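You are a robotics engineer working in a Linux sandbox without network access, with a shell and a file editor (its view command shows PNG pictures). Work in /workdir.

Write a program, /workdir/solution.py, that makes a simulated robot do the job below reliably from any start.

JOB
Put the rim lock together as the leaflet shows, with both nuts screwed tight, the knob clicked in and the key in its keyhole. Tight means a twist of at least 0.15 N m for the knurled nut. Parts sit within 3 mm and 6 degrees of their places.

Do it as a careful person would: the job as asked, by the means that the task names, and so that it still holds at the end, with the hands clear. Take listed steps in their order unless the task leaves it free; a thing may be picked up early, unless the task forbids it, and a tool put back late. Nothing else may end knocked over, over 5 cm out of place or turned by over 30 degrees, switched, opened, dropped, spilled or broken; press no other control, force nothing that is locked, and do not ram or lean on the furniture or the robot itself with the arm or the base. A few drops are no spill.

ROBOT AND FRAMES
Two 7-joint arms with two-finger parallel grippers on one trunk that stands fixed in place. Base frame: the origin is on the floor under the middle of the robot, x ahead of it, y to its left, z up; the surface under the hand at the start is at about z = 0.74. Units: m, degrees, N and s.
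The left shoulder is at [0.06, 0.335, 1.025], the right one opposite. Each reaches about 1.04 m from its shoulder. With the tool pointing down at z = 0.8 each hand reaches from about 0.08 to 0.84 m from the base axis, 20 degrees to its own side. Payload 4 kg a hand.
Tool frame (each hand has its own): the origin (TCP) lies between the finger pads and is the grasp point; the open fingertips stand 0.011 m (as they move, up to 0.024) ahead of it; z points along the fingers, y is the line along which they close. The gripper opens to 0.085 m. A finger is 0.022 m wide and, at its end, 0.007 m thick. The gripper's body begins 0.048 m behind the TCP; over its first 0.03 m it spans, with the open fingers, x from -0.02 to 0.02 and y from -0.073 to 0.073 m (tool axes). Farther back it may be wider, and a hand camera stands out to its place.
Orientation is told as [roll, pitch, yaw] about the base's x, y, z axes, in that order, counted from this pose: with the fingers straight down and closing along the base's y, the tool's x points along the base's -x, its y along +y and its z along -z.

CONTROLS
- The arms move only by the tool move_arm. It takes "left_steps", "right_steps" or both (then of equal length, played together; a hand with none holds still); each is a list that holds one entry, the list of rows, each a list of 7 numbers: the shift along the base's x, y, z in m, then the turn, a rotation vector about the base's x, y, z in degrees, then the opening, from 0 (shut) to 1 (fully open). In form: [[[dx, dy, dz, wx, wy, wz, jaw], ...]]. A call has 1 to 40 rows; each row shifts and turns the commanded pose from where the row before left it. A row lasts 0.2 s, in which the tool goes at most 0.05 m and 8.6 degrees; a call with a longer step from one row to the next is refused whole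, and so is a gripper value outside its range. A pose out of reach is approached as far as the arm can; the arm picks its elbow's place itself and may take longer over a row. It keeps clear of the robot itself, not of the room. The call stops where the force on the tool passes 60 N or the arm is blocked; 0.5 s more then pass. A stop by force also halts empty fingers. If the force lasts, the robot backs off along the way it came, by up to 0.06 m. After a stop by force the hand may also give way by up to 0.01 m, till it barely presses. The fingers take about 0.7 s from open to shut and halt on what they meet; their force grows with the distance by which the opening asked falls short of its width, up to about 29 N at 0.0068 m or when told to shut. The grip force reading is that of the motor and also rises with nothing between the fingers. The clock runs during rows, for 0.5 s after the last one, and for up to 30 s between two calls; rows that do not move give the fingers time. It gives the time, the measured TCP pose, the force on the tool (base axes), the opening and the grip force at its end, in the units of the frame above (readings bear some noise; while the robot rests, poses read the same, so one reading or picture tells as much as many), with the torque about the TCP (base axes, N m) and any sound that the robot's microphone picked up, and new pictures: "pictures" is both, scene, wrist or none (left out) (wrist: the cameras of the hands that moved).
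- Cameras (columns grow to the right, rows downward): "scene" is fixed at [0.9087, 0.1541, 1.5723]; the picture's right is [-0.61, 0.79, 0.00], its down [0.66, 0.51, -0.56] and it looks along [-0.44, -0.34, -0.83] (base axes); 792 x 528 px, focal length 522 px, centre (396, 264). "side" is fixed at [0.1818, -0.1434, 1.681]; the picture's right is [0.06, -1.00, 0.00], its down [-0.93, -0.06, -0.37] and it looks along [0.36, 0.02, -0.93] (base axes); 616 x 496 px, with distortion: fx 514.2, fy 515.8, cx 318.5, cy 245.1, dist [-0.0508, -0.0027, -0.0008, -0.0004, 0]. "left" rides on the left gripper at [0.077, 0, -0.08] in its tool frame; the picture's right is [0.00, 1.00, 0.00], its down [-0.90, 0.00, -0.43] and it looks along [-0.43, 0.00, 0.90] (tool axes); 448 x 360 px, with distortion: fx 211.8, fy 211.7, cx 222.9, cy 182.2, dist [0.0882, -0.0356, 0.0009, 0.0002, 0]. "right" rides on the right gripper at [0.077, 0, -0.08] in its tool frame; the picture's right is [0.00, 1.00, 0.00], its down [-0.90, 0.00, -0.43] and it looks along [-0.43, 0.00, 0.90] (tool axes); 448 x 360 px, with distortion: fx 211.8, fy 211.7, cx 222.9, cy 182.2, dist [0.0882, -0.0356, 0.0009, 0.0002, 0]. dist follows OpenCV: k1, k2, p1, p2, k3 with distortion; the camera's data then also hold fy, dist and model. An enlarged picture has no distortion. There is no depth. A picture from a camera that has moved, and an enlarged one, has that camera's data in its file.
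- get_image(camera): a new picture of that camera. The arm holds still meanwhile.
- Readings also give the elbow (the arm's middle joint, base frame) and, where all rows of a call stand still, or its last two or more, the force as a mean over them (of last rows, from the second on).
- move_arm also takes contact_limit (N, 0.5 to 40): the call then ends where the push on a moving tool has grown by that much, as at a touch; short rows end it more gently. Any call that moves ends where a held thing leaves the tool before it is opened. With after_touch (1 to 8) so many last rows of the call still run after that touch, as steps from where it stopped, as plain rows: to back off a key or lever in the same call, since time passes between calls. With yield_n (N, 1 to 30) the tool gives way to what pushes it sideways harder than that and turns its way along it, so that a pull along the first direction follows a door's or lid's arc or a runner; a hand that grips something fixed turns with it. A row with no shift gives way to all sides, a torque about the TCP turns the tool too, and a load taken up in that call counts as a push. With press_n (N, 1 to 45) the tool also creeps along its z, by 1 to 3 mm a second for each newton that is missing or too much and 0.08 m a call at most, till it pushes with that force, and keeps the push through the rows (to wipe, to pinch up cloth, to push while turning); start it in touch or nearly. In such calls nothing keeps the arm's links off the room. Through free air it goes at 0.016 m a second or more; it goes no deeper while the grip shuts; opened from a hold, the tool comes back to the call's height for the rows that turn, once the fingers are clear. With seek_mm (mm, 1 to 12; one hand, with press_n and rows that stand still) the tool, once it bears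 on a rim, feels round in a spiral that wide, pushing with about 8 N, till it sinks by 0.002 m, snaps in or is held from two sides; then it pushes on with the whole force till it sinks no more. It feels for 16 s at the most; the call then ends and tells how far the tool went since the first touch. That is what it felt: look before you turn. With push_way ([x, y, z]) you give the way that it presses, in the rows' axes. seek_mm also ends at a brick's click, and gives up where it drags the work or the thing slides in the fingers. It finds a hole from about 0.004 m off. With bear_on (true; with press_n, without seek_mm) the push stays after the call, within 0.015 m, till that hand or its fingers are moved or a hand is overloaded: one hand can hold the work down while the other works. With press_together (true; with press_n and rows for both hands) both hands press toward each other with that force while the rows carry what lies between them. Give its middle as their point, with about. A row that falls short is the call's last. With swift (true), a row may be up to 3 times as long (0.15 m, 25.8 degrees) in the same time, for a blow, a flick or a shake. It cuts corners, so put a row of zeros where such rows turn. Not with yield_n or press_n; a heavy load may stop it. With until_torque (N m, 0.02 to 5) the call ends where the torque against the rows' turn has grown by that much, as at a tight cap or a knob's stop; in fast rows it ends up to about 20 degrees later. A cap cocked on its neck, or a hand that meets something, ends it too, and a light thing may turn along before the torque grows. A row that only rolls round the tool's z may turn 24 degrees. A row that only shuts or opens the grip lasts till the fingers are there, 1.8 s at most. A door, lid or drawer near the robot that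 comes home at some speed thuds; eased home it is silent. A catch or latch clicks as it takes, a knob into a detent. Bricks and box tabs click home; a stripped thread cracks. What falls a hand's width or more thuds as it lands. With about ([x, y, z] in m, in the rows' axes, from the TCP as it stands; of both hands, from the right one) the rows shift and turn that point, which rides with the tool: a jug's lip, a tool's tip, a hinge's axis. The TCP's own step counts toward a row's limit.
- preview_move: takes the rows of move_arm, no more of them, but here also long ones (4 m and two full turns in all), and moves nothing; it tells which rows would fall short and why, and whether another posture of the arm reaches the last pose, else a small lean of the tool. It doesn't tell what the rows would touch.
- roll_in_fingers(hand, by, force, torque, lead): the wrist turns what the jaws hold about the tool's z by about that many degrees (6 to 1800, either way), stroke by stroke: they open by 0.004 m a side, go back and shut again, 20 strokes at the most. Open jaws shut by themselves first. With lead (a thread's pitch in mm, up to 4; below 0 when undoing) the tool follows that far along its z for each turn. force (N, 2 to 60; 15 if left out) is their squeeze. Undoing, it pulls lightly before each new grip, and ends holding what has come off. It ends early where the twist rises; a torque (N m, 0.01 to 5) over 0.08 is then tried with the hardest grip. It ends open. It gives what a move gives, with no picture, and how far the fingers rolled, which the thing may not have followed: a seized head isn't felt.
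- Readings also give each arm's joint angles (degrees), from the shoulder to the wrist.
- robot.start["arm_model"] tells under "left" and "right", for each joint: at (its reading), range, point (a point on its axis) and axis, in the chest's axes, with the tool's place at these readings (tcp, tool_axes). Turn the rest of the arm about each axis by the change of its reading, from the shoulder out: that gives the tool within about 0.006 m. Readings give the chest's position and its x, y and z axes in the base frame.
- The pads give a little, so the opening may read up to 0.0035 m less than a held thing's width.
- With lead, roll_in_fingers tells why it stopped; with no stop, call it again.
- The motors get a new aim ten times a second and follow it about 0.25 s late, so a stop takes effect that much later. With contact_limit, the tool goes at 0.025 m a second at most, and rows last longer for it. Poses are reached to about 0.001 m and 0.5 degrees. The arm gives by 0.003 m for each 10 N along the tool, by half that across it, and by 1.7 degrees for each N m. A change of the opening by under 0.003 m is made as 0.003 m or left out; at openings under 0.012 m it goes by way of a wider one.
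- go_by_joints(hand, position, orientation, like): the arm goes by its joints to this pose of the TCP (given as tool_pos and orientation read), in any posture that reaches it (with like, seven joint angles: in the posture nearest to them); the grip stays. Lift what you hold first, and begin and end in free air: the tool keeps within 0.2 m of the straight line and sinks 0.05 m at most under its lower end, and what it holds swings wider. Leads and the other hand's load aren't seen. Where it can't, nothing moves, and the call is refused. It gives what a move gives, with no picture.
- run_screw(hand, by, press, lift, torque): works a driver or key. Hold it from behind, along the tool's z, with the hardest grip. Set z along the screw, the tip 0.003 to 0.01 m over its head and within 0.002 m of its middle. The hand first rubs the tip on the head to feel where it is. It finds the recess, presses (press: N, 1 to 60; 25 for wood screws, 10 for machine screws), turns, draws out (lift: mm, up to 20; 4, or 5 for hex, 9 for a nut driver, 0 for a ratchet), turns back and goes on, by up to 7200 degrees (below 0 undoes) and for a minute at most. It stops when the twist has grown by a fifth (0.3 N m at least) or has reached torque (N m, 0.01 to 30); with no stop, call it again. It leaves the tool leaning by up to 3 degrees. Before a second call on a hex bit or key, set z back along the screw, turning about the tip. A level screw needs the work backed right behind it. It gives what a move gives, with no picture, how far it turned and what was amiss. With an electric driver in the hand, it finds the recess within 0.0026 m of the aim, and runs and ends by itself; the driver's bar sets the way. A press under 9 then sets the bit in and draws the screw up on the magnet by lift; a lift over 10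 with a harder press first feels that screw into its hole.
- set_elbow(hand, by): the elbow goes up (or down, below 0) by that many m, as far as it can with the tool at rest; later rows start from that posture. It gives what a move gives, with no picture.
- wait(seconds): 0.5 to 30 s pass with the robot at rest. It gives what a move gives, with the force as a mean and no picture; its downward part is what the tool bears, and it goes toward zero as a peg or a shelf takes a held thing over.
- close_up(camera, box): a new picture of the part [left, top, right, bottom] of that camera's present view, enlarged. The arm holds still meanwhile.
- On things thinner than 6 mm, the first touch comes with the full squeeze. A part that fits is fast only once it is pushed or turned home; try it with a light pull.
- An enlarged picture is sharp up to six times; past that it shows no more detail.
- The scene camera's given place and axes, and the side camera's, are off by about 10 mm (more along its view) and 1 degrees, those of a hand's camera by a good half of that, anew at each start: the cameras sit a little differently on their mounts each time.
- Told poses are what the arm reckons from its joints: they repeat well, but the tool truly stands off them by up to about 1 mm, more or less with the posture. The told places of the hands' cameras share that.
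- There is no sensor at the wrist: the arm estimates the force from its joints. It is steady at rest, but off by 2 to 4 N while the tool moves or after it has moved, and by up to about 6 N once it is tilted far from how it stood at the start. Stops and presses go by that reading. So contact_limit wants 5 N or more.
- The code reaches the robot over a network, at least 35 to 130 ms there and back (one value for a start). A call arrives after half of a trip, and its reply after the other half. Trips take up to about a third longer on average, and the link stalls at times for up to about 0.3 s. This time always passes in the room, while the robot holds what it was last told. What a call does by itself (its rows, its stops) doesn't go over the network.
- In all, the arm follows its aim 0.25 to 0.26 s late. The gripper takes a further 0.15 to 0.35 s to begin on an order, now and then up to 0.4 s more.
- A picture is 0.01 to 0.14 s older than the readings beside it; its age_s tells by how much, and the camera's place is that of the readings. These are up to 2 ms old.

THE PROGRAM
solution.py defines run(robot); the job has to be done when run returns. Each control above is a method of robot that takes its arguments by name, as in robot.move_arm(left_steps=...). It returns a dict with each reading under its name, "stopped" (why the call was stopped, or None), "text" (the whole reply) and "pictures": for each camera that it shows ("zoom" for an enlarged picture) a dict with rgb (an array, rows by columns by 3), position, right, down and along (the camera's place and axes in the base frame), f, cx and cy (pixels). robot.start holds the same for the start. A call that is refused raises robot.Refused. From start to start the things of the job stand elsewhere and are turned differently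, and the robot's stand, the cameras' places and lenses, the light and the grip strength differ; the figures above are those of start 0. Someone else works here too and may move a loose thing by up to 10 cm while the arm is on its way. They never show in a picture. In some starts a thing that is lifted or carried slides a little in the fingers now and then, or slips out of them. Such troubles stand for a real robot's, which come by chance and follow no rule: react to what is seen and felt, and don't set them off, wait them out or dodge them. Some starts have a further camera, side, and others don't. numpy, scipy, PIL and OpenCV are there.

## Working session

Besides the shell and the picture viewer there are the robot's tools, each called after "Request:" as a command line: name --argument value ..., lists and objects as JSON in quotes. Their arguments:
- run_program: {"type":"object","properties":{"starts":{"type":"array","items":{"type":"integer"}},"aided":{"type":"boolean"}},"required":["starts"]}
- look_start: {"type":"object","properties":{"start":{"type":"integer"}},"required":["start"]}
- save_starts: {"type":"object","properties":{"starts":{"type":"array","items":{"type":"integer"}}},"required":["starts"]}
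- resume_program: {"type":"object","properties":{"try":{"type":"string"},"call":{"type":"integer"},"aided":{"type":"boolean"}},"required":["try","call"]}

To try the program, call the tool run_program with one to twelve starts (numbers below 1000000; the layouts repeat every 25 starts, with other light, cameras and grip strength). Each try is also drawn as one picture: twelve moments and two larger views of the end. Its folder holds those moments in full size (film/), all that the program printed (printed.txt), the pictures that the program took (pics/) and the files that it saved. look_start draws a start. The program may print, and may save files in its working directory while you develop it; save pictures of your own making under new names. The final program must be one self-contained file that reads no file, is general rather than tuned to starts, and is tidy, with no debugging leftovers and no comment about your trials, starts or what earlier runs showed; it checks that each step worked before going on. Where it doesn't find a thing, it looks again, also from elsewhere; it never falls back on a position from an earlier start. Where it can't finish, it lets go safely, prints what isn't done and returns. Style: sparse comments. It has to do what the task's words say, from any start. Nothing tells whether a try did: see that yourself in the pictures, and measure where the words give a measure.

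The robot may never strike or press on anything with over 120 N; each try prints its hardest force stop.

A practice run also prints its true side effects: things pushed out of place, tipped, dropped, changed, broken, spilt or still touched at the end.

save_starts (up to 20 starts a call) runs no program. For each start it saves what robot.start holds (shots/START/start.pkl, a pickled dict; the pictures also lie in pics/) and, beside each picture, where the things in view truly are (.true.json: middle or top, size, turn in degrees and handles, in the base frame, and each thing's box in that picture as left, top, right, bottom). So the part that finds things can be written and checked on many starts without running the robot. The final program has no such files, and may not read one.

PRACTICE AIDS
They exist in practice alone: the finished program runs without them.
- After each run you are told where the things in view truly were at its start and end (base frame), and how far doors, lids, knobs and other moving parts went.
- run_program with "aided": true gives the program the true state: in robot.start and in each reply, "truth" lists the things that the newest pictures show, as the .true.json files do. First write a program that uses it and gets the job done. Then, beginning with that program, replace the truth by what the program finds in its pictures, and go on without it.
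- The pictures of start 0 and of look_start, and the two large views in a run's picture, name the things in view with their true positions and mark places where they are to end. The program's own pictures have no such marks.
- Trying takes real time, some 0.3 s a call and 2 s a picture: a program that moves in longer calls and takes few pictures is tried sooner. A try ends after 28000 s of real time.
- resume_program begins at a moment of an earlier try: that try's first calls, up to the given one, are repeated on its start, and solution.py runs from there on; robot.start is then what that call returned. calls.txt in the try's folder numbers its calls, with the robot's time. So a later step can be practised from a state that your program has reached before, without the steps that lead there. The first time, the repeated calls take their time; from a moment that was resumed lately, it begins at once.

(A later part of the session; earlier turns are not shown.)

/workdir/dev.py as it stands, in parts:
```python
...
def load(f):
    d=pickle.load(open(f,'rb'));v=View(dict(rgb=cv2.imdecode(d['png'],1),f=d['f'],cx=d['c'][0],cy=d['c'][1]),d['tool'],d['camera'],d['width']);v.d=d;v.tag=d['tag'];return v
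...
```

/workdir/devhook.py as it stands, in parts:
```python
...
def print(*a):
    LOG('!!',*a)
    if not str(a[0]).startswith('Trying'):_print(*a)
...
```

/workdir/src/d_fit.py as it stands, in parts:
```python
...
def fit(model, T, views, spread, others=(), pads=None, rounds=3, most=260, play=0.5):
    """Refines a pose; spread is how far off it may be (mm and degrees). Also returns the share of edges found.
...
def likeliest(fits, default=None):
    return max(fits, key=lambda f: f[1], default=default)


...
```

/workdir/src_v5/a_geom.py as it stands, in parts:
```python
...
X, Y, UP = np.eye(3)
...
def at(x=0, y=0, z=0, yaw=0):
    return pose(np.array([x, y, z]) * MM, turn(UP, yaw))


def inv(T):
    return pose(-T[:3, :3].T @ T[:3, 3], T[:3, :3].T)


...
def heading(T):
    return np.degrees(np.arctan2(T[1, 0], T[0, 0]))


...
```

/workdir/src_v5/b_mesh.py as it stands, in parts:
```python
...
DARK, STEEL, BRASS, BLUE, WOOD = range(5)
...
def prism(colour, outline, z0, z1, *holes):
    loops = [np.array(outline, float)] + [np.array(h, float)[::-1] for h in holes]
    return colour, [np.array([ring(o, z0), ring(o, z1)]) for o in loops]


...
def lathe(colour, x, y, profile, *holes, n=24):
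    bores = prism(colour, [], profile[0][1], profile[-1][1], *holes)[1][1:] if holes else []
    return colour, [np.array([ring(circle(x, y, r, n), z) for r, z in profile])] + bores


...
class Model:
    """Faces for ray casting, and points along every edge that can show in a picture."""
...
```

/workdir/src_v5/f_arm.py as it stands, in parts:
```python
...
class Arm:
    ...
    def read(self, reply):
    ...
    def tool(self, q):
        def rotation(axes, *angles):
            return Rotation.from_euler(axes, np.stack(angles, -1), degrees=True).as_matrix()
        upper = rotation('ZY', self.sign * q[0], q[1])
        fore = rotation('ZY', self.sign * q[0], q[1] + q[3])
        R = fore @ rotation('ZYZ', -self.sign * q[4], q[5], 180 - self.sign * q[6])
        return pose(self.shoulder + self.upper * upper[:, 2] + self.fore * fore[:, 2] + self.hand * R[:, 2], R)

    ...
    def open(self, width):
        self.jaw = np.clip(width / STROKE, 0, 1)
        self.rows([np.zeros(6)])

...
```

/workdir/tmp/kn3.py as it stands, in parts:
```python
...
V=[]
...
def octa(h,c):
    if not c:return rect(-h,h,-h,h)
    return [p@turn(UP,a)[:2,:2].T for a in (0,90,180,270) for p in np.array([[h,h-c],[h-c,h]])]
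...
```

View /workdir/tmp/a.png

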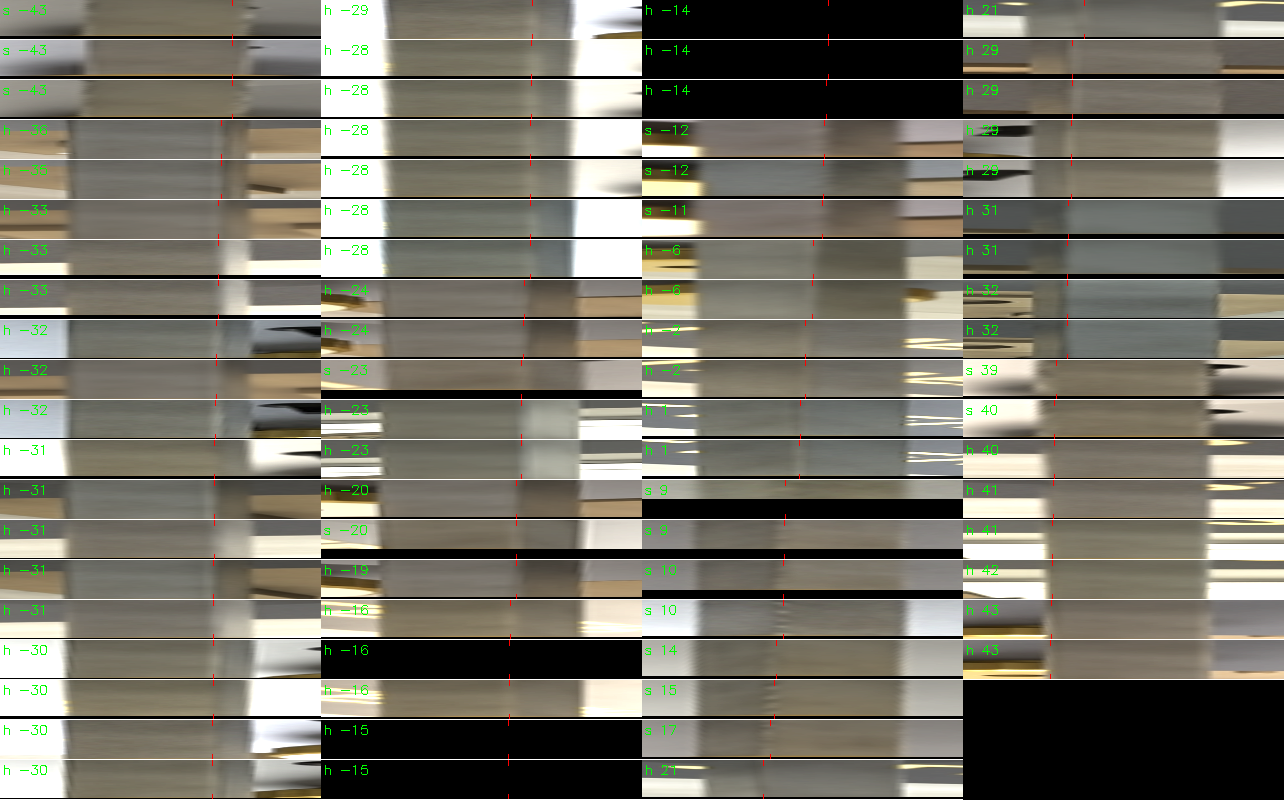

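```bash
cd /workdir && export OMP_NUM_THREADS=1 OPENBLAS_NUM_THREADS=1 && cat > tmp/kn5.py <<'E'
exec(open('tmp/kn3.py').read().split("if __name__")[0])
G=[]
for i,(v,T,e,a) in enumerate(V):
    f=v.f_;n=int(f[-7:-4]);pre=[load(f[:-7]+'%03d.pkl'%k) for k in (n-3,n-2,n-1)]
    if v.kind!='held' or [p.tag.split()[0] for p in pre]!=['inspect','inspect','hover'] or 'prior' not in v.d:continue
    P=v.tool@v.d['prior'];ep=heading(inv(P)@T@at(yaw=e))
    later=[x for x in V[i:i+4] if x[0].f_[:-8]==f[:-8]]
    G.append((f,pre,ep,later,P))
def spin(A,B):return heading(inv(A)@B)
if __name__=='__main__':
  R={}
  for h,c in (3.8,0),(3.9,0.3),(3.9,0.4),(4,0.5):
    m=Model([prism(STEEL,octa(h,c),0,30)],0.4);r=[]
    for f,pre,ep,later,P in G:
        row=[]
        Th=pre[2].d['poses'][9];Ti=pre[0].d['poses'][9];Ti=Ti@at(yaw=spin(Ti,Th))
        for T,vs in (Ti,pre[:1]),(Ti,pre[1:2]),(Th,pre[2:]),(Th,pre):
            Q,s=likeliest(fit(m,T@at(yaw=y),vs,(0.7,0.7,0.7,2,2,2),[(body,T)],most=400) for y in (-8,-4,0,4,8))
            row.append(spin(T,Q)-ep)
        r.append(row)
    R[h,c]=r=np.array(r);print(h,c,np.sqrt((r**2).mean(0)),np.abs(r).max(0),'median',np.sqrt((np.median(r[:,:3],1)**2).mean()),flush=True)
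  for i,g in enumerate(G):print(g[0][5:],'now %5.1f'%-g[2],*[r[i].round(1) for r in R.values()])
E
./py tmp/kn5.py
```

```text
3.8 0 [5.393 3.115 3.522 2.42 ] [13.63   7.226  8.818  5.198] median 2.6204065875369005
3.9 0.3 [4.39  3.142 3.945 2.187] [14.241  6.49   9.235  5.386] median 2.755849176776012
3.9 0.4 [4.288 2.05  3.715 2.19 ] [12.407  6.396  9.004  5.528] median 2.8151029702618198
4 0.5 [3.436 3.422 3.592 2.053] [12.455 14.028  8.613  6.422] median 2.476545103372421
021_start0/v084.pkl now  -2.1 [ 4.1 -0.3 -1.8 -2. ] [ 4.3 -0.3 -0.2 -0.8] [ 4.4 -0.  -1.8 -1. ] [ 6.8 -2.  -1.   1. ]
021_start1/v098.pkl now   0.7 [-0.   0.2  3.6  2. ] [-0.3  0.9  3.6  1.3] [-0.7  0.8 -1.3 -0.8] [-1.3  1.5 -0.8 -0.8]
021_start11/v087.pkl now  -2.6 [-1.6  7.2 -1.7 -1.6] [-2.5  6.5 -2.5 -2.3] [-1.9  0.9 -2.6 -2.4] [-1.3 -0.3 -1.8 -1.6]
021_start3/v076.pkl now  -4.8 [-3.5  2.   1.3  2.6] [ 0.3 -1.1 -1.5 -0.8] [-0.4 -1.9  0.  -0.8] [-0.3 -1.5 -0.6 -0.9]
021_start4/v072.pkl now  -6.0 [3.6 2.3 1.  2.2] [ 4.  -6.5 -2.1  2.9] [ 0.4 -2.8 -1.2 -1.8] [-0.3 -1.5 -0.3 -1.3]
021_start5/v100.pkl now  -0.9 [ 0.8 -3.6  1.9  2.2] [ 1.3 -0.3  2.6  1. ] [-0.1 -1.  -1.1 -0.7] [-0.5 -0.9 -2.1 -1. ]
021_start8/v089.pkl now   1.0 [ 7.3  1.2 -2.2  1.3] [ 6.6  1.2 -0.7  1.3] [ 1.5  1.1 -1.9  1.4] [ 3.2  1.  -3.8  1.7]
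021_start9/v078.pkl now  -0.3 [ 3.8 -0.6 -8.3 -2.1] [ 2.  -0.4 -8.3  0.9] [ 1.7 -0.  -8.3  1.1] [ 0.1  1.8 -8.3  0.4]
026_start10/v092.pkl now   1.1 [ 3.4 -0.3 -2.  -2. ] [ 1.2 -1.5 -1.2 -0.6] [ 1.1 -1.7 -0.8  0.1] [ 1.5 -1.   0.9  0.9]
026_start2/v082.pkl now   3.1 [-3.3  3.9 -2.5 -3.1] [ 1.8  3.9 -3.   1.3] [-4.9  2.4 -5.  -0.6] [-4.3  0.8 -5.9 -2. ]
026_start3/v101.pkl now  -1.8 [-1.1 -1.3 -3.  -2.2] [-4.8 -6.5 -4.3 -5.4] [-4.3 -6.4 -3.9 -5.2] [-3.9 -5.7 -4.6 -4.2]
026_start5/v093.pkl now  -0.8 [-9.9 -2.  -0.3 -0. ] [-12.2  -1.4  -0.7  -0.6] [-12.4  -0.4  -1.1  -0.6] [-0.2  1.  -2.2  0.1]
026_start6/v076.pkl now  -0.1 [ 1.  -1.3  2.1 -0. ] [ 0.2 -1.   0.8 -0.1] [ 0.1 -0.5  0.  -0.1] [-0.9  1.5 -2.4 -1. ]
026_start7/v078.pkl now   2.0 [13.5  0.3  8.8  0.3] [14.2 -1.   9.2  1.2] [12.4  0.5  9.  -0.9] [12.5 -1.6  8.6 -1.4]
026_start8/v079.pkl now  -1.0 [ 0.1 -0.7 -2.2 -1. ] [-0.2 -0.2 -1.5 -0.8] [-0.3 -1.2 -2.9 -0.8] [-0.4  2.8 -0.9 -1.5]
026_start9/v077.pkl now   2.2 [-4.  -1.5 -5.8 -3. ] [-5.1  0.4 -5.8 -3.3] [-4.8  0.6 -5.8 -3.3] [ 4.4 14.  -5.8  2.4]
027_start25/v149.pkl now  -1.0 [ 5.3  0.5 -2.  -1.7] [ 5.2  1.1 -1.6 -0.2] [-2.2  1.2 -2.7 -0.6] [ 0.8  1.3 -1.3 -0.6]
027_start26/v117.pkl now  -0.9 [-3.4  0.   1.3 -2.6] [-0.2 -1.  -1.7 -2.4] [ 0.4 -1.6 -0.5  0.4] [ 1.9 -3.4  0.3 -0.8]
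027_start33/v118.pkl now   0.8 [ 7.5  2.1 -0.6  0.9] [ 1.3  0.6 -1.1  1.4] [ 1.1  1.1 -1.5  0.7] [1.7 0.8 0.1 1.8]
027_start34/v099.pkl now   2.0 [ 3.6  1.3 -6.   3.3] [ 2.8  0.8 -6.   2.6] [ 1.9 -2.5 -6.   2.4] [ 1.2 -3.  -6.   1.8]
027_start36/v113.pkl now  -0.8 [-13.6  -1.3  -1.2  -1.2] [-0.  -1.5 -2.1 -2.3] [ 1.2  0.3 -1.8 -1.5] [ 1.2 -1.3 -1.6  0.1]
028_start50/v101.pkl now  -7.0 [-5.7 -6.3 -3.9 -5.2] [-1.5 -5.4 -5.3 -5.3] [-7.1 -3.3 -4.6 -5.5] [-5.6 -4.1 -2.3 -6.4]
028_start52/v098.pkl now   3.9 [-4.   6.1  0.2 -3.6] [ 1.3  6.  -5.7  0.7] [-7.2  0.8 -5.3 -5.5] [-5.   2.4 -2.6 -1. ]
028_start53/v121.pkl now  -5.8 [ 2.9 -7.   2.2  2.7] [ 0.  -2.6 -1.  -1.1] [-1.1 -2.3 -0.6 -1. ] [ 0.  -2.1 -0.2 -1.2]
028_start54/v082.pkl now   2.8 [ 3.4  1.9 -0.1  2. ] [ 0.9  2.6 -1.9 -2.8] [-0.7 -2.5 -1.2 -1.3] [-0.5 -1.7 -0.3 -1.2]
028_start55/v135.pkl now  -4.8 [-4.5 -3.4  0.8 -4.3] [-4.1 -2.8 -3.  -3.7] [-3.6 -2.3 -2.  -2.6] [-0.  -0.6 -2.1 -1.8]
028_start56/v093.pkl now   2.1 [1.2 2.  2.2 1.8] [0.8 4.  4.  1.8] [ 0.4  3.7 -0.8  2.2] [-0.9  4.8 -1.8  4.6]
028_start57/v131.pkl now  -4.8 [ 3.3 -4.3  7.  -3.1] [-1.3 -5.3  7.5 -0.3] [-0.5 -1.3  6.1 -0.2] [ 0.  -0.1  6.5 -0.3]
028_start58/v149.pkl now  -2.2 [ 3.7 -2.7 -1.8 -1.9] [ 1.2  0.5 -2.2 -0.9] [ 1.   0.2 -2.5  0.5] [ 1.6 -0.6 -1.9 -0.6]
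```

```bash
cd /workdir && export OMP_NUM_THREADS=1 OPENBLAS_NUM_THREADS=1 && cat > tmp/kn6.py <<'E'
exec(open('tmp/kn3.py').read().split("if __name__")[0])
pairs=[(V[i-1],V[i]) for i in range(len(V)) if V[i][0].kind=='side']
for _,(s,*_) in pairs:s.T=s.d['sideT']
R={}
for h,c in (3.8,0),(3.85,0.25),(3.9,0.3),(3.9,0.4),(3.95,0.4),(4,0.5),(4,0.6):
    m=Model([prism(STEEL,octa(h,c),0,30)],0.4);r=[];r1=[]
    for (v,T,e,a),(s,Ts,es,_) in pairs:
        row=[]
        for y0 in (-5,0,5):
            P=Ts@at(yaw=es+y0)
            Q,sc=fit(m,P,[v,s],(0.3,0.3,0.3,0.3,0.3,4),[(body,Ts)],most=400,rounds=4)
            row.append(heading(inv(Ts)@Q)-es)
        r.append(row)
    for v,T,e,a in V:
      if v.kind=='held':
        row=[]
        for y0 in (-5,0,5):
            Q,sc=fit(m,T@at(yaw=e+y0),[v],(0.3,0.3,0.3,0.3,0.3,4),[(body,T)],most=400,rounds=4)
            row.append(heading(inv(T)@Q)-e)
        if sc:r1.append(row)
    R[h,c]=r=np.array(r);r1=np.array(r1);print(h,c,'pair',np.sqrt((r**2).mean(0)),np.abs(r).max(0),'held',np.sqrt((r1**2).mean(0)),np.abs(r1).max(0),flush=True)
for i,p in enumerate(pairs):print(p[0][0].f_[5:],'now %5.1f'%-p[1][2],*[r[i].round(1) for r in list(R.values())[2:]])
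E
./py tmp/kn6.py
```

```text
3.8 0 pair [1.681 1.067 1.864] [4.548 2.495 3.839] held [1.939 1.548 2.083] [5.618 3.628 9.562]
3.85 0.25 pair [0.991 0.941 1.582] [1.838 2.305 3.085] held [1.86  1.437 1.357] [6.628 3.232 3.052]
3.9 0.3 pair [1.069 0.901 1.365] [2.118 1.979 2.676] held [1.71  1.258 1.246] [6.328 3.084 3.057]
3.9 0.4 pair [0.997 0.756 1.273] [1.815 1.567 2.951] held [1.649 1.134 1.109] [5.951 2.848 2.283]
3.95 0.4 pair [1.06  0.832 1.288] [1.998 1.802 2.477] held [1.397 1.077 1.09 ] [5.033 2.81  2.705]
4 0.5 pair [1.163 0.951 1.432] [2.545 2.078 3.353] held [1.5   1.143 1.448] [3.835 2.442 4.035]
4 0.6 pair [1.476 1.183 1.66 ] [2.697 2.43  3.234] held [1.831 1.708 1.644] [3.752 3.386 4.646]
021_start3/v076.pkl now   0.7 [0.6 0.8 0.9] [-0.7 -0.4 -0.2] [0.  0.3 0.6] [-0.7 -0.3  0. ] [-2.6 -2.4 -2.2]
021_start4/v072.pkl now   1.9 [1.8 1.9 2.1] [1.3 1.5 1.7] [1.6 1.8 2.1] [1.3 1.6 1.8] [1.1 1.3 1.6]
021_start9/v078.pkl now  -1.9 [-1.7 -1.  -0.3] [-1.1 -0.3  0.4] [-1.8 -1.1 -0.4] [-1.7 -1.1 -0.4] [-1.1 -0.5  0.1]
021_start9/v080.pkl now   1.1 [-0.6 -0.   0.6] [-0.3  0.3  0.9] [-1.  -0.2  0.5] [-1.2 -0.5  0.3] [-1.  -0.1  1.2]
026_start2/v082.pkl now   2.3 [-0.8 -0.6 -0.6] [-0.9 -0.9 -0.7] [-1.3 -0.9 -0.9] [-1.8 -1.5 -1.3] [-2.2 -1.8 -1.8]
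026_start7/v078.pkl now   1.0 [-1.  -0.8 -0.7] [-1.  -0.7  0.2] [-0.2  0.   0.3] [0.5 0.6 0.7] [0.5 0.8 1.2]
026_start9/v077.pkl now   2.2 [-1.4 -0.7  2.7] [-1.8 -0.8  2.1] [-1.2 -0.4  2.4] [-0.9 -0.2  2.3] [-1.2 -0.3  2.2]
026_start9/v079.pkl now   2.1 [-0.4 -0.   2.5] [-0.6 -0.3  2.2] [-0.1  0.3  2.4] [0.1 0.5 2.3] [0.1 0.5 2.3]
027_start34/v099.pkl now   2.1 [-0.9 -0.4  2.4] [-0.6 -0.1  3. ] [-0.5 -0.   2.5] [0.2 0.5 3.4] [-0.1  0.4  3.2]
028_start50/v101.pkl now   0.1 [0.3 0.5 0.7] [-0.3  0.   0.8] [0.3 0.6 0.9] [-0.7  0.1  0.5] [-0.2  0.1  0.3]
028_start52/v098.pkl now   3.5 [0.6 0.7 0.9] [0.3 0.4 0.5] [0.3 0.4 0.6] [-0.1  0.1  0.4] [-0.3  0.3  0.1]
028_start52/v100.pkl now   2.9 [0.6 0.8 0.9] [0.4 0.5 0.7] [0.3 0.4 0.6] [0.3 0.6 0.7] [-0.4 -0.   0.2]
028_start53/v121.pkl now  -5.5 [-0.8 -0.6 -0.4] [-0.9 -0.7 -0.5] [-0.9 -0.8 -0.7] [-1.  -0.8 -0.7] [-1.2 -1.1 -0.9]
028_start53/v123.pkl now  -4.9 [-2.1 -2.  -1.8] [-1.8 -1.6 -1.5] [-1.9 -1.7 -1.6] [-1.7 -1.6 -1.5] [-1.6 -1.5 -1.3]
028_start55/v136.pkl now  -5.1 [-0.8 -0.1  0.3] [-1.3 -0.9 -0.8] [-2.  -1.2 -0.6] [-2.5 -2.1 -1.8] [-2.7 -2.4  2.7]
028_start57/v131.pkl now  -3.7 [-1.  -0.8 -0.7] [-1.1 -0.7 -0.6] [-0.4 -0.4 -0. ] [-0.3  0.2  0.5] [1.2 1.5 1.6]
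028_start57/v133.pkl now  -3.1 [-0.7 -0.5 -0.3] [-0.8 -0.6 -0.1] [-0.5 -0.3 -0.1] [-1.  -0.1  0.4] [-2.7 -0.1  0.1]
```

```bash
cd /workdir && export OMP_NUM_THREADS=1 OPENBLAS_NUM_THREADS=1 && cat > tmp/kn7.py <<'E'
exec(open('tmp/kn3.py').read().split("if __name__")[0])
pairs=[(V[i-1],V[i]) for i in range(len(V)) if V[i][0].kind=='side']
for _,(s,*_) in pairs:s.T=s.d['sideT']
R={}
sp=prism(STEEL,octa(3.9,.4),0,30)
full=Model([sp,lathe(BRASS, 0, 0, profile, n=32)]);only=Model([sp],0.4)
for name,m,oth,sd,most in ('full',full,None,4,400),('full',full,None,6,800),('only/body',only,body,4,400),('only/full',only,full,4,400),('only/old',only,kn.shape,4,400),('only/old',only,kn.shape,6,400):
    r=[];r1=[]
    for (v,T,e,a),(s,Ts,es,_) in pairs:
        row=[]
        for y0 in (-8,-4,0,4,8):
            P=Ts@at(yaw=es+y0)
            Q,sc=fit(m,P,[v,s],(0.3,0.3,0.3,0.3,0.3,sd),[(oth,P)] if oth else [],most=most,rounds=4)
            row.append(heading(inv(Ts)@Q)-es)
        r.append(row)
    r=np.array(r);print(name,sd,most,'pair',np.sqrt((r**2).mean(0)),np.abs(r).max(0),flush=True)
E
./py tmp/kn7.py
```

```text
full 4 400 pair [2.153 1.373 0.85  1.3   2.029] [3.575 2.242 1.582 2.093 3.042]
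full 6 800 pair [1.626 1.1   0.897 1.45  1.888] [2.931 2.054 1.869 2.73  3.626]
only/body 4 400 pair [1.151 0.911 0.755 0.976 2.   ] [2.199 1.752 1.561 1.841 4.842]
only/full 4 400 pair [1.041 0.831 0.846 1.04  2.096] [2.199 1.643 1.613 1.841 5.096]
only/old 4 400 pair [1.212 0.858 0.8   1.309 2.058] [2.49  1.643 1.405 3.316 4.842]
only/old 6 400 pair [0.885 0.857 0.813 0.744 1.334] [1.641 1.767 1.466 1.628 3.274]
```

```bash
cd /workdir && grep -c "STAND UP" runs/02[678]_*/log.txt | tr '\n' ' '; for s in 50 53 54 55; do echo; echo "=== $s"; awk '/SAVE door key/{p=1} p' runs/028_start$s/log.txt | grep -E "SAVE|PLAN|STAND|held|down|misfit|seated|trim|!!" | cut -c1-170; done
```

```text
runs/026_start10/log.txt:0 runs/026_start2/log.txt:0 runs/026_start3/log.txt:0 runs/026_start5/log.txt:0 runs/026_start6/log.txt:0 runs/026_start7/log.txt:0 runs/026_start8/log.txt:0 runs/026_start9/log.txt:0 runs/027_start25/log.txt:0 runs/027_start26/log.txt:0 runs/027_start27/log.txt:0 runs/027_start28/log.txt:0 runs/027_start29/log.txt:0 runs/027_start30/log.txt:0 runs/027_start31/log.txt:0 runs/027_start32/log.txt:0 runs/027_start33/log.txt:0 runs/027_start34/log.txt:0 runs/027_start35/log.txt:0 runs/027_start36/log.txt:1 runs/028_start50/log.txt:2 runs/028_start52/log.txt:0 runs/028_start53/log.txt:1 runs/028_start54/log.txt:1 runs/028_start55/log.txt:1 runs/028_start56/log.txt:0 runs/028_start57/log.txt:0 runs/028_start58/log.txt:0 
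=== 50
 262 == SAVE door key call 758 clock 1411.2 1442.5
 264  misfit door key [177.53  27.37  -3.66] 4.5
 264 PLAN door key right 0.7 open 4.3 13.3 tilts 13 9 skew 0 tip [-1.15  0.   52.62] to [16.   -1.   47.67] [-0.  0.  1.]
 265       [v108 held door key] ERR tool [ 0.11  0.22 -0.22] tilt 0/0 yaw -89/-90
 266  held 0.59 doubt [ 0.12 -0.05 -0.09] [ 0.15  0.08 -0.46]
 266    trim [ 0.13 -0.47 -0.  ]
 266       [v110 held door key] ERR tool [ 1.08 -0.83 -1.77] tilt 1/1 yaw -89/-90
 266  held 0.54  [ 0.39 -0.1   0.21] [ 0.08 -0.5  -0.66]
 266    trim [ 0.72  0.11 -0.  ]
 266  down True short 1.45 miss [0.81 0.58] F [-1.1  0.6 -0.2]
 268       [v111 seated door key] ERR [0.02 0.79 0.22] tilt 40/39 yaw -95/-94
 268       [v112 seated door key] ERR [0.02 0.79 0.22] tilt 40/39 yaw -95/-94
 268  misfit door key [11.56 -0.73 -3.52] 39.8
 268  seated 0.6
 268 == SAVE door key call 803 clock 1492.5 1519.0
 276  misfit door key [12.31 -0.9  -3.37] 39.6
 276 STAND UP right 2.1 tilts 21 18
 277       [v116 held door key] ERR tool [-0.79 -0.67 -0.8 ] tilt 2/1 yaw -91/-90
 278  held 0.7 doubt [-0.52 -0.65 -0.27] [ 0.79 -0.28  1.08]
 278    trim [-0.03  0.51  0.  ]
 278  down False short 0.54 miss [0.63 0.03] F [-1.8 -1.1  5.1]
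 280       [v118 seated door key] ERR [-0.1   0.14  0.01] tilt 40/39 yaw -91/-90
 280       [v119 seated door key] ERR [-0.1   0.14  0.01] tilt 40/39 yaw -91/-90
 280  misfit door key [11.21  0.14 -3.74] 39.5
 280  seated 0.59
 280 == SAVE door key call 847 clock 1577.0 1599.8
 289  misfit door key [11.58 -0.18 -3.21] 39.3
 290 STAND UP right 2.6 tilts 21 18
 290       [v123 held door key] ERR tool [ 0.55 -0.6  -0.8 ] tilt 1/0 yaw -89/-90
 291  held 0.66 doubt [ 0.34 -0.2   0.05] [-0.28  0.27 -1.21]
 291    trim [ 0.38 -0.05  0.  ]
 291  down False short 0.33 miss [0.12 0.45] F [-1.3 -0.1  5.4]
 293       [v125 seated door key] ERR [-0.18  0.12  0.07] tilt 2/2 yaw -90/-91
 293       [v126 seated door key] ERR [-0.18  0.12  0.07] tilt 2/2 yaw -90/-91
 293  misfit door key [ 0.23 -0.94  0.32] 2.0
 293  seated 0.57
 293 !! The lock is assembled.

=== 53
 238 == SAVE door key call 899 clock 1606.2 1641.0
 239  misfit door key [177.01  26.65  -3.96] 4.7
 239 PLAN door key right 0.7 open 4.3 13.3 tilts 14 9 skew 0 tip [-1.15  0.   52.62] to [16.   -1.   47.67] [0. 0. 1.]
 240       [v129 held door key] ERR tool [-0.98  0.01  0.22] tilt 1/0 yaw -91/-90
 241  held 0.72 doubt [-0.3  -0.01 -0.09] [-0.15 -0.33 -0.16]
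 241    trim [-0.03 -0.52  0.  ]
 241       [v131 held door key] ERR tool [-0.04 -0.55 -0.53] tilt 1/0 yaw -90/-90
 241  held 0.65  [ 0.56 -0.2   0.16] [ 0.63  0.87 -0.17]
 241    trim [-0.43 -0.53 -0.  ]
 242  down True short 3.03 miss [ 0.   -0.46] F [-2.2  0.9 -0.8]
 243       [v132 seated door key] ERR [ 0.16 -0.91  0.57] tilt 11/11 yaw -90/-90
 243       [v133 seated door key] ERR [ 0.16 -0.91  0.57] tilt 11/11 yaw -90/-90
 243  misfit door key [-2.74 -0.09  2.87] 11.1
 243  seated 0.56
 243 == SAVE door key call 949 clock 1690.4 1716.0
 245  misfit door key [-2.42 -0.35  3.4 ] 11.1
 245 STAND UP right 2.9 tilts 2 9
 246       [v137 held door key] ERR tool [ 0.38 -0.71 -0.43] tilt 1/1 yaw -93/-90
 247  held 0.61 doubt [-0.16  0.02  0.13] [-0.08 -0.59 -0.57]
 247    trim [0.5  0.01 0.  ]
 247  down False short 0.90 miss [0.82 0.22] F [-2.5 -0.1  4. ]
 249       [v139 seated door key] ERR [ 0.81 -0.2   0.04] tilt 1/0 yaw -91/-90
 249       [v140 seated door key] ERR [ 0.81 -0.2   0.04] tilt 1/0 yaw -91/-90
 249  misfit door key [-0.46  0.56  0.34] 1.0
 249  seated 0.64
 249 !! The lock is assembled.

=== 54
 187 == SAVE door key call 625 clock 413.4 1241.8
 188  misfit door key [177.69  27.34  -3.87] 4.5
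 189 PLAN door key right 0.7 open 4.3 13.3 tilts 13 9 skew 0 tip [-1.15  0.   52.62] to [16.   -1.   47.67] [0. 0. 1.]
 189       [v088 held door key] ERR tool [ 0.23  0.15 -0.71] tilt 0/0 yaw -90/-90
 190  held 0.67 doubt [-0.14  0.02 -0.22] [-0.03 -0.12  0.19]
 190    trim [-0.39  0.48  0.  ]
 191       [v090 held door key] ERR tool [ 0.16 -0.56 -0.95] tilt 1/0 yaw -91/-90
 191  held 0.49  [-0.44 -0.08 -0.09] [ 0.12 -1.48  0.27]
 191    trim [-0.13  0.27  0.  ]
 191  down True short 0.09 miss [ 0.03 -0.8 ] F [-0.9 -1.8  1.8]
 192       [v091 seated door key] ERR [-0.16 -0.64  0.27] tilt 40/39 yaw -88/-88
 192       [v092 seated door key] ERR [-0.16 -0.64  0.27] tilt 40/39 yaw -88/-88
 192  misfit door key [12.97  0.9  -3.54] 39.6
 192  seated 0.6
 192 == SAVE door key call 673 clock 1293.3 1319.2
 201  misfit door key [12.9   1.26 -3.67] 39.7
 201 STAND UP right 2.2 tilts 22 18
 202       [v096 held door key] ERR tool [-4.95  0.07 -1.72] tilt 11/1 yaw -89/-90
 203  held 0.59 doubt [-0.26 -0.29 -0.42] [ 0.59 -0.7  -0.2 ]
 203    trim [-0.39  0.69  0.  ]
 203  down True short 0.51 miss [ 0.24 -0.1 ] F [0.2 0.  0.2]
 204       [v098 seated door key] ERR [-0.01  0.04  0.09] tilt 2/2 yaw -90/-90
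 204       [v099 seated door key] ERR [-0.01  0.04  0.09] tilt 2/2 yaw -90/-90
 204  misfit door key [ 1.29 -0.94  0.29] 2.0
 204  seated 0.5
 204 !! The lock is assembled.

=== 55
 328 == SAVE door key call 1024 clock 1815.1 1848.3
 329  misfit door key [177.5   26.86  -3.83] 4.6
 330 PLAN door key right 0.7 open 4.3 13.3 tilts 14 9 skew 0 tip [-1.15  0.   52.62] to [16.   -1.   47.67] [ 0. -0.  1.]
 330       [v142 held door key] ERR tool [-0.67  0.1  -0.14] tilt 1/0 yaw -90/-90
 331  held 0.69 doubt [-0.26  0.22 -0.23] [-0.15 -0.3   0.13]
 331    trim [0.57 0.58 0.  ]
 332       [v144 held door key] ERR tool [0.11 0.91 0.42] tilt 1/1 yaw -90/-90
 332  held 0.73  [0.04 0.3  0.03] [ 0.51 -0.2  -0.24]
 332    trim [-0.52  0.11  0.  ]
 332  down False short 0.21 miss [-0.23  0.13] F [ 1.1 -0.5  1.3]
 333       [v145 seated door key] ERR [-0.2  -0.42 -0.39] tilt 39/39 yaw -89/-89
 333       [v146 seated door key] ERR [-0.2  -0.42 -0.39] tilt 39/39 yaw -89/-89
 333  misfit door key [12.4   0.98 -3.71] 39.5
 333  seated 0.6
 333 == SAVE door key call 1071 clock 1895.1 1919.0
 344  misfit door key [12.37  1.33 -3.68] 39.6
 344 STAND UP right 2.6 tilts 31 9
 344       [v150 held door key] ERR tool [ 0.29  1.19 -0.59] tilt 1/0 yaw -89/-90
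 346  held 0.63 doubt [ 0.16  0.22 -0.2 ] [ 0.56  0.81 -0.72]
 346    trim [ 0.1  -0.18  0.  ]
 346  down True short -0.26 miss [ 1.   -0.22] F [ 1.3 -1.8 -1. ]
 347       [v152 seated door key] ERR [-0.11  0.36 -0.51] tilt 0/0 yaw -90/-90
 347       [v153 seated door key] ERR [-0.11  0.36 -0.51] tilt 0/0 yaw -90/-90
 347  misfit door key [-0.38  0.08  0.17] 0.2
 347  seated 0.66
 347 !! The lock is assembled.
```

```bash
cd /workdir && diff src_v5/k_job.py src/k_job.py | grep -E "^[<>]" | grep -v LOG | cut -c1-160 | head -70; sed -n '/def key_shape/,/^def lever_board/p;/^def case_shape/,/^def [a-z]*_shape/p;/^def cover_solids/,/^def /p' src/c_shapes.py; for s in 2 3 5 6 7 8 9 10; do awk '/SAVE door key/{p=1} p' runs/026_start$s/log.txt | grep -E "down|misfit" | tail -2 | cut -c1-170 | tr '\n' ' '; echo; done
```

```text
<         """A move to a free place by any hold, however the part comes to lie."""
>         """A move to a free place by any hold, however the part comes to lie; if it can be, so that it is easily righted."""
>         move = functools.partial(plan_move, self.arms, self.terrain, part)
<         rests = sorted(lows, key=lambda rest: -rest @ part.T[2, :3])[:2]
<         plans = (plan_move(self.arms, self.terrain, part, part.T, self.stops(part, spot + UP * 7 * MM, rest), False, True)
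<                  for spot in self.free_spots(part)[:2] for rest in rests)
<         return next(filter(None, plans), None)
>         for spot in self.free_spots(part):
>             righted = self.stops(part, spot, part.rests[0])
>             for rest in sorted(lows, key=lambda rest: -rest @ part.T[2, :3])[:2]:
>                 stops = self.stops(part, spot, rest)
>                 stops = stops[[apart(part.shape, T, part.T) > 1.5 * part.shape.radius for T in stops]]
>                 plan = move(part.T, pose(UP * 7 * MM) @ stops, False, True)
>                 if plan:
>                     stops = stops[[cost_of(move(T, righted, False)) < 10 for T in stops]]
>                     return move(part.T, pose(UP * 7 * MM) @ stops, False, True) or plan
>         return None
<     def drag(self, part):
<         """Draws the part a little way from what hems it in."""
<         self.map(part)
<         plan = plan_drag(self.arms, self.terrain, part)
<         if plan is None:
<             raise Trouble(f'there is no way to grip the {part.name}')
<         arm, T, stroke = plan
>     def drag(self, part, plan):
>         """Draws the part away from what hems it in."""
>         arm = plan.arm
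>         part.drags.append((part.centre, plan.stroke))
<         self.travel(arm, pose(UP * HOVER) @ T)
>         self.travel(arm, pose(UP * HOVER) @ plan.start)
<         if arm.feel(-UP * 0.016, 2):
<             arm.press(5, by=stroke)
<             part.T = pose(stroke * 0.7) @ part.T
>         if arm.feel(-UP * 0.02, 2):
>             arm.press(5, by=plan.stroke + unit(plan.stroke) * 2 * MM)
>             part.T = pose(plan.stroke) @ part.T
<         part.balks = 0
>         part.balks, part.drags = 0, []
>     def in_case(self, part):
>         u, v, _ = apply(inv(self.case), part.centre) / MM
>         return abs(u) < 73 and abs(v) < 50
> 
<         u, v, _ = apply(inv(self.case), other.centre) / MM
<         return (abs(u) < 73 and abs(v) < 50) or Terrain([(other.shape, other.T)], 0).gap(room, 5) < 2 * MM
>         return self.in_case(other) or Terrain([(other.shape, other.T)], 0).gap(room, 5) < 2 * MM
<     def clear_away(self, part):
>     def hindrance(self, part):
>         """A neighbour of the part that can be lifted away, if possible one whose going frees it; or None."""
>         def gap(other):
>             return np.linalg.norm(other.points[:150, None] - part.points[:150], axis=2).min()
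> 
>         unpick = self.in_case(part) and not self.cover.placed
>         others = self.loose(part) + [p for p in self.parts if p.placed and unpick]
>         movable = []
>         for other in sorted((p for p in others if gap(p) < 0.035), key=lambda p: gap(p) + 0.035 * p.placed):
>             self.map(other)
>             if self.terrain.fall(other.points) > -3.5 * MM and can_grip(self.arms, self.terrain, other):
>                 self.map(part, other)
>                 if can_grip(self.arms, self.terrain, part):
>                     return other
>                 movable.append(other)
>         return movable[0] if movable else None
> 
>     def clear_away(self, part, may_make_room=True):
>         """Takes the part to a free place; if it is hemmed in, slides it, or takes away a neighbour."""
<         plan = part.balks < 2 and self.plan_clear(part)
>         plan = part.balks < 2 and can_grip(self.arms, self.terrain, part) and self.plan_clear(part)
<             self.transfer(part, [plan])
<         else:
<             self.drag(part)
def case_shape(closed=False):
    inner = [(-72.1, -49.1), (72.1, -49.1), (72.1, -35.8), (75, -35.8), (75, -12.2), (72.1, -12.2), (72.1, 17.4),
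             (75, 17.4), (75, 36.8), (72.1, 36.8), (72.1, 49.1), (-72.1, 49.1)]
    wall = [(75, 36.8), (75, 52), (-75, 52), (-75, -52), (75, -52), (75, -35.8), (72.1, -35.8), (72.1, -49.1),
            (-72.1, -49.1), (-72.1, 49.1), (72.1, 49.1), (72.1, 36.8)]
    lugs = [(x, y, 20.4) for x in (-66, -46) for y in (20.1, 34.2)] + [(2.2, y, 21.5) for y in (21.1, 33.3)]
    outside = [box(WOOD, -81.8, 64.9, -65.6, 65.6, 0, 11.5),
               *[lathe(STEEL, *p, [(3, 35.8), (3, 45.2), (2, 46.3)], n=16) for p in POSTS]]
    if closed:
        return Model([*outside, box(DARK, -75, 75, -52, 52, 11.5, RIM), *[moved(s, at(z=RIM)) for s in cover_solids()]])
    return Model([
        *outside, prism(DARK, inner, 11.5, FLOOR, circle(*HUB, 6.8), circle(*KEYHOLE, 3.8)),
        prism(DARK, wall, 11.5, RIM), box(DARK, 72.1, 75, -12.2, 17.4, 11.5, RIM),
        *[lathe(DARK, *p, [(4.5, FLOOR), (4.5, 35.8)]) for p in POSTS],
        *[lathe(DARK, *p, [(3, FLOOR), (3, 28.6), (1.4, 30.7)], n=16) for p in PINS],
        lathe(DARK, -17.8, 15.6, [(2, FLOOR), (2, 21.2), (0.5, 23.2)], n=12),
        *[box(DARK, x - 2.7, x + 2.7, y - 1.4, y + 1.4, FLOOR, top) for x, y, top in lugs]])


def lever_board_shape():
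    return Model([
        box(WOOD, -49.5, 49.5, -62, 62, 0, 7.6), box(WOOD, 19, 43, 4, 39.5, 7.6, 11.4, circle(31, 16, 6.7)),
        *[box(WOOD, -37, 7.4, y - 5.8, y + 5.8, 7.6, 17) for y in (0, -38)],
        *[box(WOOD, x - 2.7, x + 2.7, y - 1.4, y + 1.4, 7.6, 14) for x in (-27.2, -7.3) for y in (32.9, 46.8)]])


def key_board_shape():
    return Model([
        box(WOOD, -49.5, 46, -61.6, 61.6, 0, 7.6),
        box(WOOD, -34, -6.2, 12.2, 39.9, 7.6, 38.7, rect(-24.9, -15.7, 21.5, 30.7)),
        box(WOOD, 13.8, 45.5, 14.2, 37.9, 7.6, 31.7, rect(22, 37.6, 22.4, 30.1)),
        *[lathe(WOOD, x, -31.8, [(2.5, 7.6), (2.5, 15), (1, 17)], n=12) for x in (-24.4, 22.5)]])


def leaflet_shape():
def cover_solids():
    keyhole = np.r_[circle(*KEYHOLE, 3.5)[3:-2], [(18.9, -3), (28.3, -3), (28.3, 1), (18.9, 1)]]
    return [box(DARK, -75, 75, -52, 52, 0, 2, keyhole, circle(*HUB, 6.2), *[circle(*p, 3.5) for p in POSTS]),
            lathe(DARK, *HUB, [(13, 2), (13, 14)], circle(*HUB, 6.2), n=32)]


def nut_shape():
def key_shape():
    a = np.linspace(-np.pi / 2, 1.5 * np.pi, 25)
    return Model([lathe(STEEL, 0, 0, [(3, 0), (3, 44.1), (4, 44.8), (4, 46.7), (2.8, 50.8)], n=16),
                  box(STEEL, 2.6, 11.2, -1.5, 1.5, 4.1, 14.5),
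                  wire(STEEL, np.c_[10.5 * np.cos(a), 0 * a, 59.9 + 9.3 * np.sin(a)], 2.15, [0, 1, 0])])


def tip(width):
    """How far the fingertips stand ahead of the TCP at this opening, in mm."""
    return np.sqrt(57 ** 2 - (width / 2 - 5.5) ** 2) - 32.7


def hand_blocks(width):
    w, t = width / 2, tip(width)
    right = [(-11, 11, w, w + 7, t - 38, t), (-7.5, 7.5, w + 7, w + 13.5, t - 38, t - 6.5)]
    fingers = right + [(x0, x1, -y1, -y0, z0, z1) for x0, x1, y0, y1, z0, z1 in right]
    steps = (15, w + 33, t - 55, t - 38), (20, 0.71 * w + 45, t - 72, t - 55), (20, 0.3 * w + 62, -100, t - 72)
    links = [(-x, x, -y, y, z0, z1) for x, y, z0, z1 in steps]
    rest = [(-55, 40, -42, 42, -170, -85), (57, 99, -18, 18, -125, -80), (40, 86, -45, 45, -175, -125),
            (-50, 50, -50, 50, -370, -170)]
    return fingers, links, rest


def skin(blocks, spacing):
    points = []
    for b in blocks:
        ends = np.reshape(b, (3, 2))
        grid = np.stack(np.meshgrid(*[np.linspace(lo, hi, int((hi - lo) / spacing) + 2) for lo, hi in ends]), -1)
        points.append(grid[((grid == ends[:, 0]) | (grid == ends[:, 1])).any(-1)])
    return np.concatenate(points) * MM


@functools.cache
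def hand_points(width):
    fingers, links, rest = hand_blocks(width)
    return skin(fingers, 3.5), np.r_[skin(links, 9), skin(rest, 16)]


@functools.cache
def hand_shape(width):
    """What the hand hides; one can see between the fingers' links."""
    fingers, links, _ = hand_blocks(width)
    sides = [(x0, x1, *ys, z0, z1) for x0, x1, y0, y1, z0, z1 in links[:2]
             for ys in ((y0, -width / 2 - 1), (width / 2 + 1, y1))]
    return Model([box(DARK, *(np.array(b) + [-1, 1, -.3, .3, 0, 1])) for b in fingers + sides + links[2:]], spacing=50)


  84  down False short 0.79 miss [0.54 0.27] F [ 0.3 -1.   5.2]   85  misfit door key [0.14 0.88 0.28] 1.2 
 151  down False short 0.06 miss [ 0.29 -0.03] F [ 1.3 -0.3  2.2]  152  misfit door key [0.41 0.42 0.09] 1.0 
 143  down False short 0.17 miss [-0.34  0.15] F [ 0.6 -0.8  4. ]  144  misfit door key [0.46 0.14 0.07] 1.0 
  88  down False short 0.32 miss [-0.16 -0.25] F [-0.2 -2.   3.3]   89  misfit door key [0.35 0.24 0.24] 0.8 
  82  down False short -0.15 miss [0.14 0.01] F [ 0.8 -0.7  1.6]   82  misfit door key [-0.21  0.35  0.33] 1.1 
  88  down False short -0.50 miss [-0.53 -0.25] F [-0.9  0.5  3.4]   89  misfit door key [-0.16  0.15  0.33] 0.4 
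  89  down False short -0.47 miss [-0.35 -0.18] F [-2.  -0.5  2.9]   90  misfit door key [ 0.06 -0.51  0.18] 1.2 
 120  down False short -0.30 miss [0.8 0. ] F [ 0.2 -1.9  1.7]  121  misfit door key [-0.25  0.37  0.36] 1.0 
```

```bash
cd /workdir && awk '/SAVE door knob/{p=1} /SAVE door key/{p=0} p' runs/028_start50/log.txt | grep -v -E "^ +[0-9]+ +(slid|case|check|[0-9]+ [0-9] \[)" | cut -c1-200 | head -90
```

```text
 148 == SAVE door knob call 553 clock 456.5 1069.7
 150  inspect door knob 0.65 [-146.42  137.26   14.98] moved [-0.84 -0.    1.02] up [0.82 0.48 0.3 ] fall -0.1
 150       [v077 inspect door knob] ERR [-0.8  -0.37  0.13] tilt 73/72 yaw -42/-20
 150       [v078 inspect door knob] ERR [-0.8  -0.37  0.13] tilt 73/72 yaw -42/-20
 150  misfit door knob [-122.42  135.26  -41.62] 72.7
 151 PLAN door knob right 4.3 open 44.0 53.0 tilts 28 45 skew 0 tip [-7.5  -4.4  49.51] to [-24.    2.   56.6] [-0.  0.  1.]
 151  hover 0.53 [-0.03 -0.09 -0.1 ] 0.3
 151       [v079 hover door knob] ERR [-0.82 -0.46  0.03] tilt 73/72 yaw -42/-20
 151  closed 42.3 44.0 [ 0.4  -0.94 -0.71 -0.07 -0.24  0.17]
 151    stopped: stopped in row 5 (right hand): the held thing left the tool; the commanded pose is now the measured  F [-1.8 -0.9 -1.2]
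 151 !! Trying again: the door knob slipped out of the fingers.
 151 == SAVE door knob call 573 clock 456.5 1096.2
 153  inspect door knob 0.64 [-148.19  140.3    14.89] moved [ 3.03  0.8  -0.31] up [0.92 0.23 0.3 ] fall -0.1
 153       [v080 inspect door knob] ERR [-0.76  0.4   0.05] tilt 72/72 yaw -16/-18
 153       [v081 inspect door knob] ERR [-0.76  0.4   0.05] tilt 72/72 yaw -16/-18
 153  misfit door knob [-124.19  138.3   -41.71] 72.5
 153 PLAN door knob left 5.1 open 44.0 53.0 tilts 36 36 skew 0 tip [-6.62 -1.67 48.4 ] to [-24.    2.   56.6] [ 0. -0.  1.]
 153  hover 0.62 [ 0.77  0.02 -0.19] 0.4
 153       [v082 hover door knob] ERR [ 0.01  0.43 -0.14] tilt 73/72 yaw -17/-18
 153  closed 42.3 44.0 [ 0.26 -0.18  0.76  0.22  0.1  -0.02]
 154    stopped: stopped in row 4 (left hand): the held thing left the tool; the commanded pose is now the measured o F [-0.8  0.8  1.6]
 154 !! Trying again: the door knob slipped out of the fingers.
 154 == SAVE door knob call 597 clock 1133.6 1110.0
 194        ransack 58 [0.12 0.09 0.09]
 198  inspect door knob 0.15 [-50.4  -54.64  55.91] moved [-56.31  26.21 -30.1 ] up [-0.43  0.35  0.83] fall 0.0
 198       [v083 inspect door knob] ERR [-169.81  -62.2    20.99] tilt 34/172 yaw 50/-112
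 198       [v084 inspect door knob] ERR [-169.81  -62.2    20.99] tilt 34/172 yaw 50/-112
 207  found door knob 0.68 [-112.8   115.45   33.19] up [-0.08  0.13 -0.99]
 209  inspect door knob 0.74 [-113.39  115.03   35.79] moved [-0.42  0.59  2.6 ] up [-0.07  0.11 -0.99] fall -0.2
 209       [v087 inspect door knob] ERR [-0.07  0.62  0.92] tilt 172/172 yaw -23/-112
 209       [v088 inspect door knob] ERR [-0.07  0.62  0.92] tilt 172/172 yaw -23/-112
 209  misfit door knob [-89.39 113.03 -20.81] 172.4
 223 PASS door knob right 7.6 open 10.7 19.7 tilts 10 57 skew 0 tip [ 2.61 -4.59 18.6 ] to [  99.97 -149.98  106.3 ] [-0.49  0.83 -0.26]
 223 PASS door knob left 0.1 open 44.0 53.0 tilts 100 0 skew 0 tip [  7.53 -13.21  53.26] to [  99.99 -150.     15.96] [-0.47  0.83  0.31]
 223  hover 0.74 [-0.62 -0.55 -0.33] 2.0
 223       [v089 hover door knob] ERR [-0.69  0.07  0.59] tilt 172/172 yaw -21/-112
 223  closed 10.9 10.7 [-0.37  0.09 -0.12 -0.12  0.05 -0.23]
 223    SOUND 641 heard: thud
 223    swing stopped: stopped (right hand): the held thing left the tool; the commanded pose is now the measured one
 223 !! Trying again: the door knob slipped out of the fingers.
 223 == SAVE door knob call 641 clock 1215.1 1235.3
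 230  inspect door knob 0.77 [  41.71 -128.54   35.85] moved [ 2.31 45.8   5.74] up [ 0.07 -0.11 -0.99] fall -0.2
 230       [v090 inspect door knob] ERR [ 0.2  -0.22  0.88] tilt 172/172 yaw 82/171
 230       [v091 inspect door knob] ERR [ 0.2  -0.22  0.88] tilt 172/172 yaw 82/171
 234  inspect door knob 0.77 [  41.53 -128.73   35.7 ] moved [-0.19  0.18 -0.14] up [ 0.07 -0.11 -0.99] fall -0.4
 234       [v092 inspect door knob] ERR [ 0.01 -0.04  0.74] tilt 172/172 yaw 82/171
 234       [v093 inspect door knob] ERR [ 0.01 -0.04  0.74] tilt 172/172 yaw 82/171
 234  misfit door knob [  65.53 -130.73  -20.9 ] 172.4
 255 PASS door knob left 7.4 open 10.7 19.7 tilts 1 45 skew 0 tip [-0.27  0.44 20.28] to [  99.98 -149.98   73.76] [ 0.63 -0.5  -0.59]
 255 PASS door knob right 0.1 open 44.0 53.0 tilts 100 0 skew 0 tip [-7.96 12.95 53.26] to [  99.99 -150.     16.01] [ 0.5  -0.81  0.31]
 256  hover 0.79 [ 0.52 -0.16 -0.37] 0.4
 256       [v094 hover door knob] ERR [ 0.54 -0.21  0.37] tilt 173/172 yaw 82/171
 256  closed 10.9 10.7 [ 0.42 -0.04  0.49 -0.12  0.24 -0.12]
 256       [v095 held door knob] ERR tool [ 0.02  0.55 -0.29] tilt 130/130 yaw -170/-90
 256  held 0.65 doubt [2.3  0.1  0.71] [-0.19  3.4  -0.02]
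 256  hover 0.56 [-0.44 -1.04  0.05] 0.4
 256       [v096 hover door knob] ERR [ 0.18 -0.99  0.1 ] tilt 130/130 yaw -170/-90
 256  closed 43.7 44.0 [-0.7   0.35  0.35  0.01  0.09  0.15]
 257       [v097 held door knob] ERR tool [ 0.1  -0.05 -0.78] tilt 72/72 yaw -99/-177
 257  held 0.54 doubt [0.32 0.34 0.27] [-0.05  0.28 -0.79]
 257    stopped: stopped in row 12 (right hand): the force on the tool changed by as much as was asked; the commanded F [-2.2 -0.9 -0.7]
 257 == SAVE door knob call 702 clock 1340.7 1356.0
 258  inspect door knob 0.68 [  99.34 -151.26   15.28] moved [-0.77  0.44 -0.59] up [ 0.06 -0.94  0.32] fall -0.1
 258       [v098 inspect door knob] ERR [-0.58  0.17  0.29] tilt 71/71 yaw -90/-179
 258       [v099 inspect door knob] ERR [-0.58  0.17  0.29] tilt 71/71 yaw -90/-179
 258  misfit door knob [ 123.34 -153.26  -41.32] 71.1
 259 PLAN door knob right 5.9 open 44.0 53.0 tilts 36 36 skew 0 tip [ 0.93  7.09 48.36] to [-24.    2.   56.6] [0. 0. 1.]
 259  hover 0.57 [-0.17  0.1  -0.61] 0.5
 259       [v100 hover door knob] ERR [-0.75  0.27 -0.33] tilt 71/71 yaw -90/-179
 259  closed 42.7 44.0 [ 0.53 -0.07 -0.34  0.09  0.02 -0.11]
 260       [v101 held door knob] ERR tool [-0.03 -0.28 -0.45] tilt 2/2 yaw 6/-83
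 261       [v102 side door knob] ERR tool [-0.71 -0.16 -0.08] tilt 2/2 yaw 7/-83
 261  held 0.62 doubt [0.97 0.15 1.91] [-4.06 -2.3  -5.8 ]
 261    trim [0.09 0.33 0.  ]
 262       [v103 held door knob] ERR tool [ 0.13  0.3  -0.18] tilt 0/0 yaw 0/-90
 262  held 0.63  [-0.07 -0.08  0.01] [-0.09 -0.13 -0.13]
 262    trim [ 0.32 -0.2   0.  ]
 262  down False short 1.17 miss [0.4 0.4] F [-1.9 -2.5  0.8]
 262    stopped: stopped in row 17 (right hand): the force on the tool changed by as much as was asked; the commanded F [-0.9  0.4  1. ]
 262    SOUND 755 heard: snap
 262    press None [-9.3 -3.4 27.4] [ 1.73  0.15 -1.6 ] ['clock: 1438.8', 'heard: snap']
 262       [v104 seated door knob] ERR [0.29 1.56 0.88] tilt 2/0 yaw 0/-91
 262  misfit door knob [-1.21  0.49  0.2 ] 1.5
 262  seated 0.58
```

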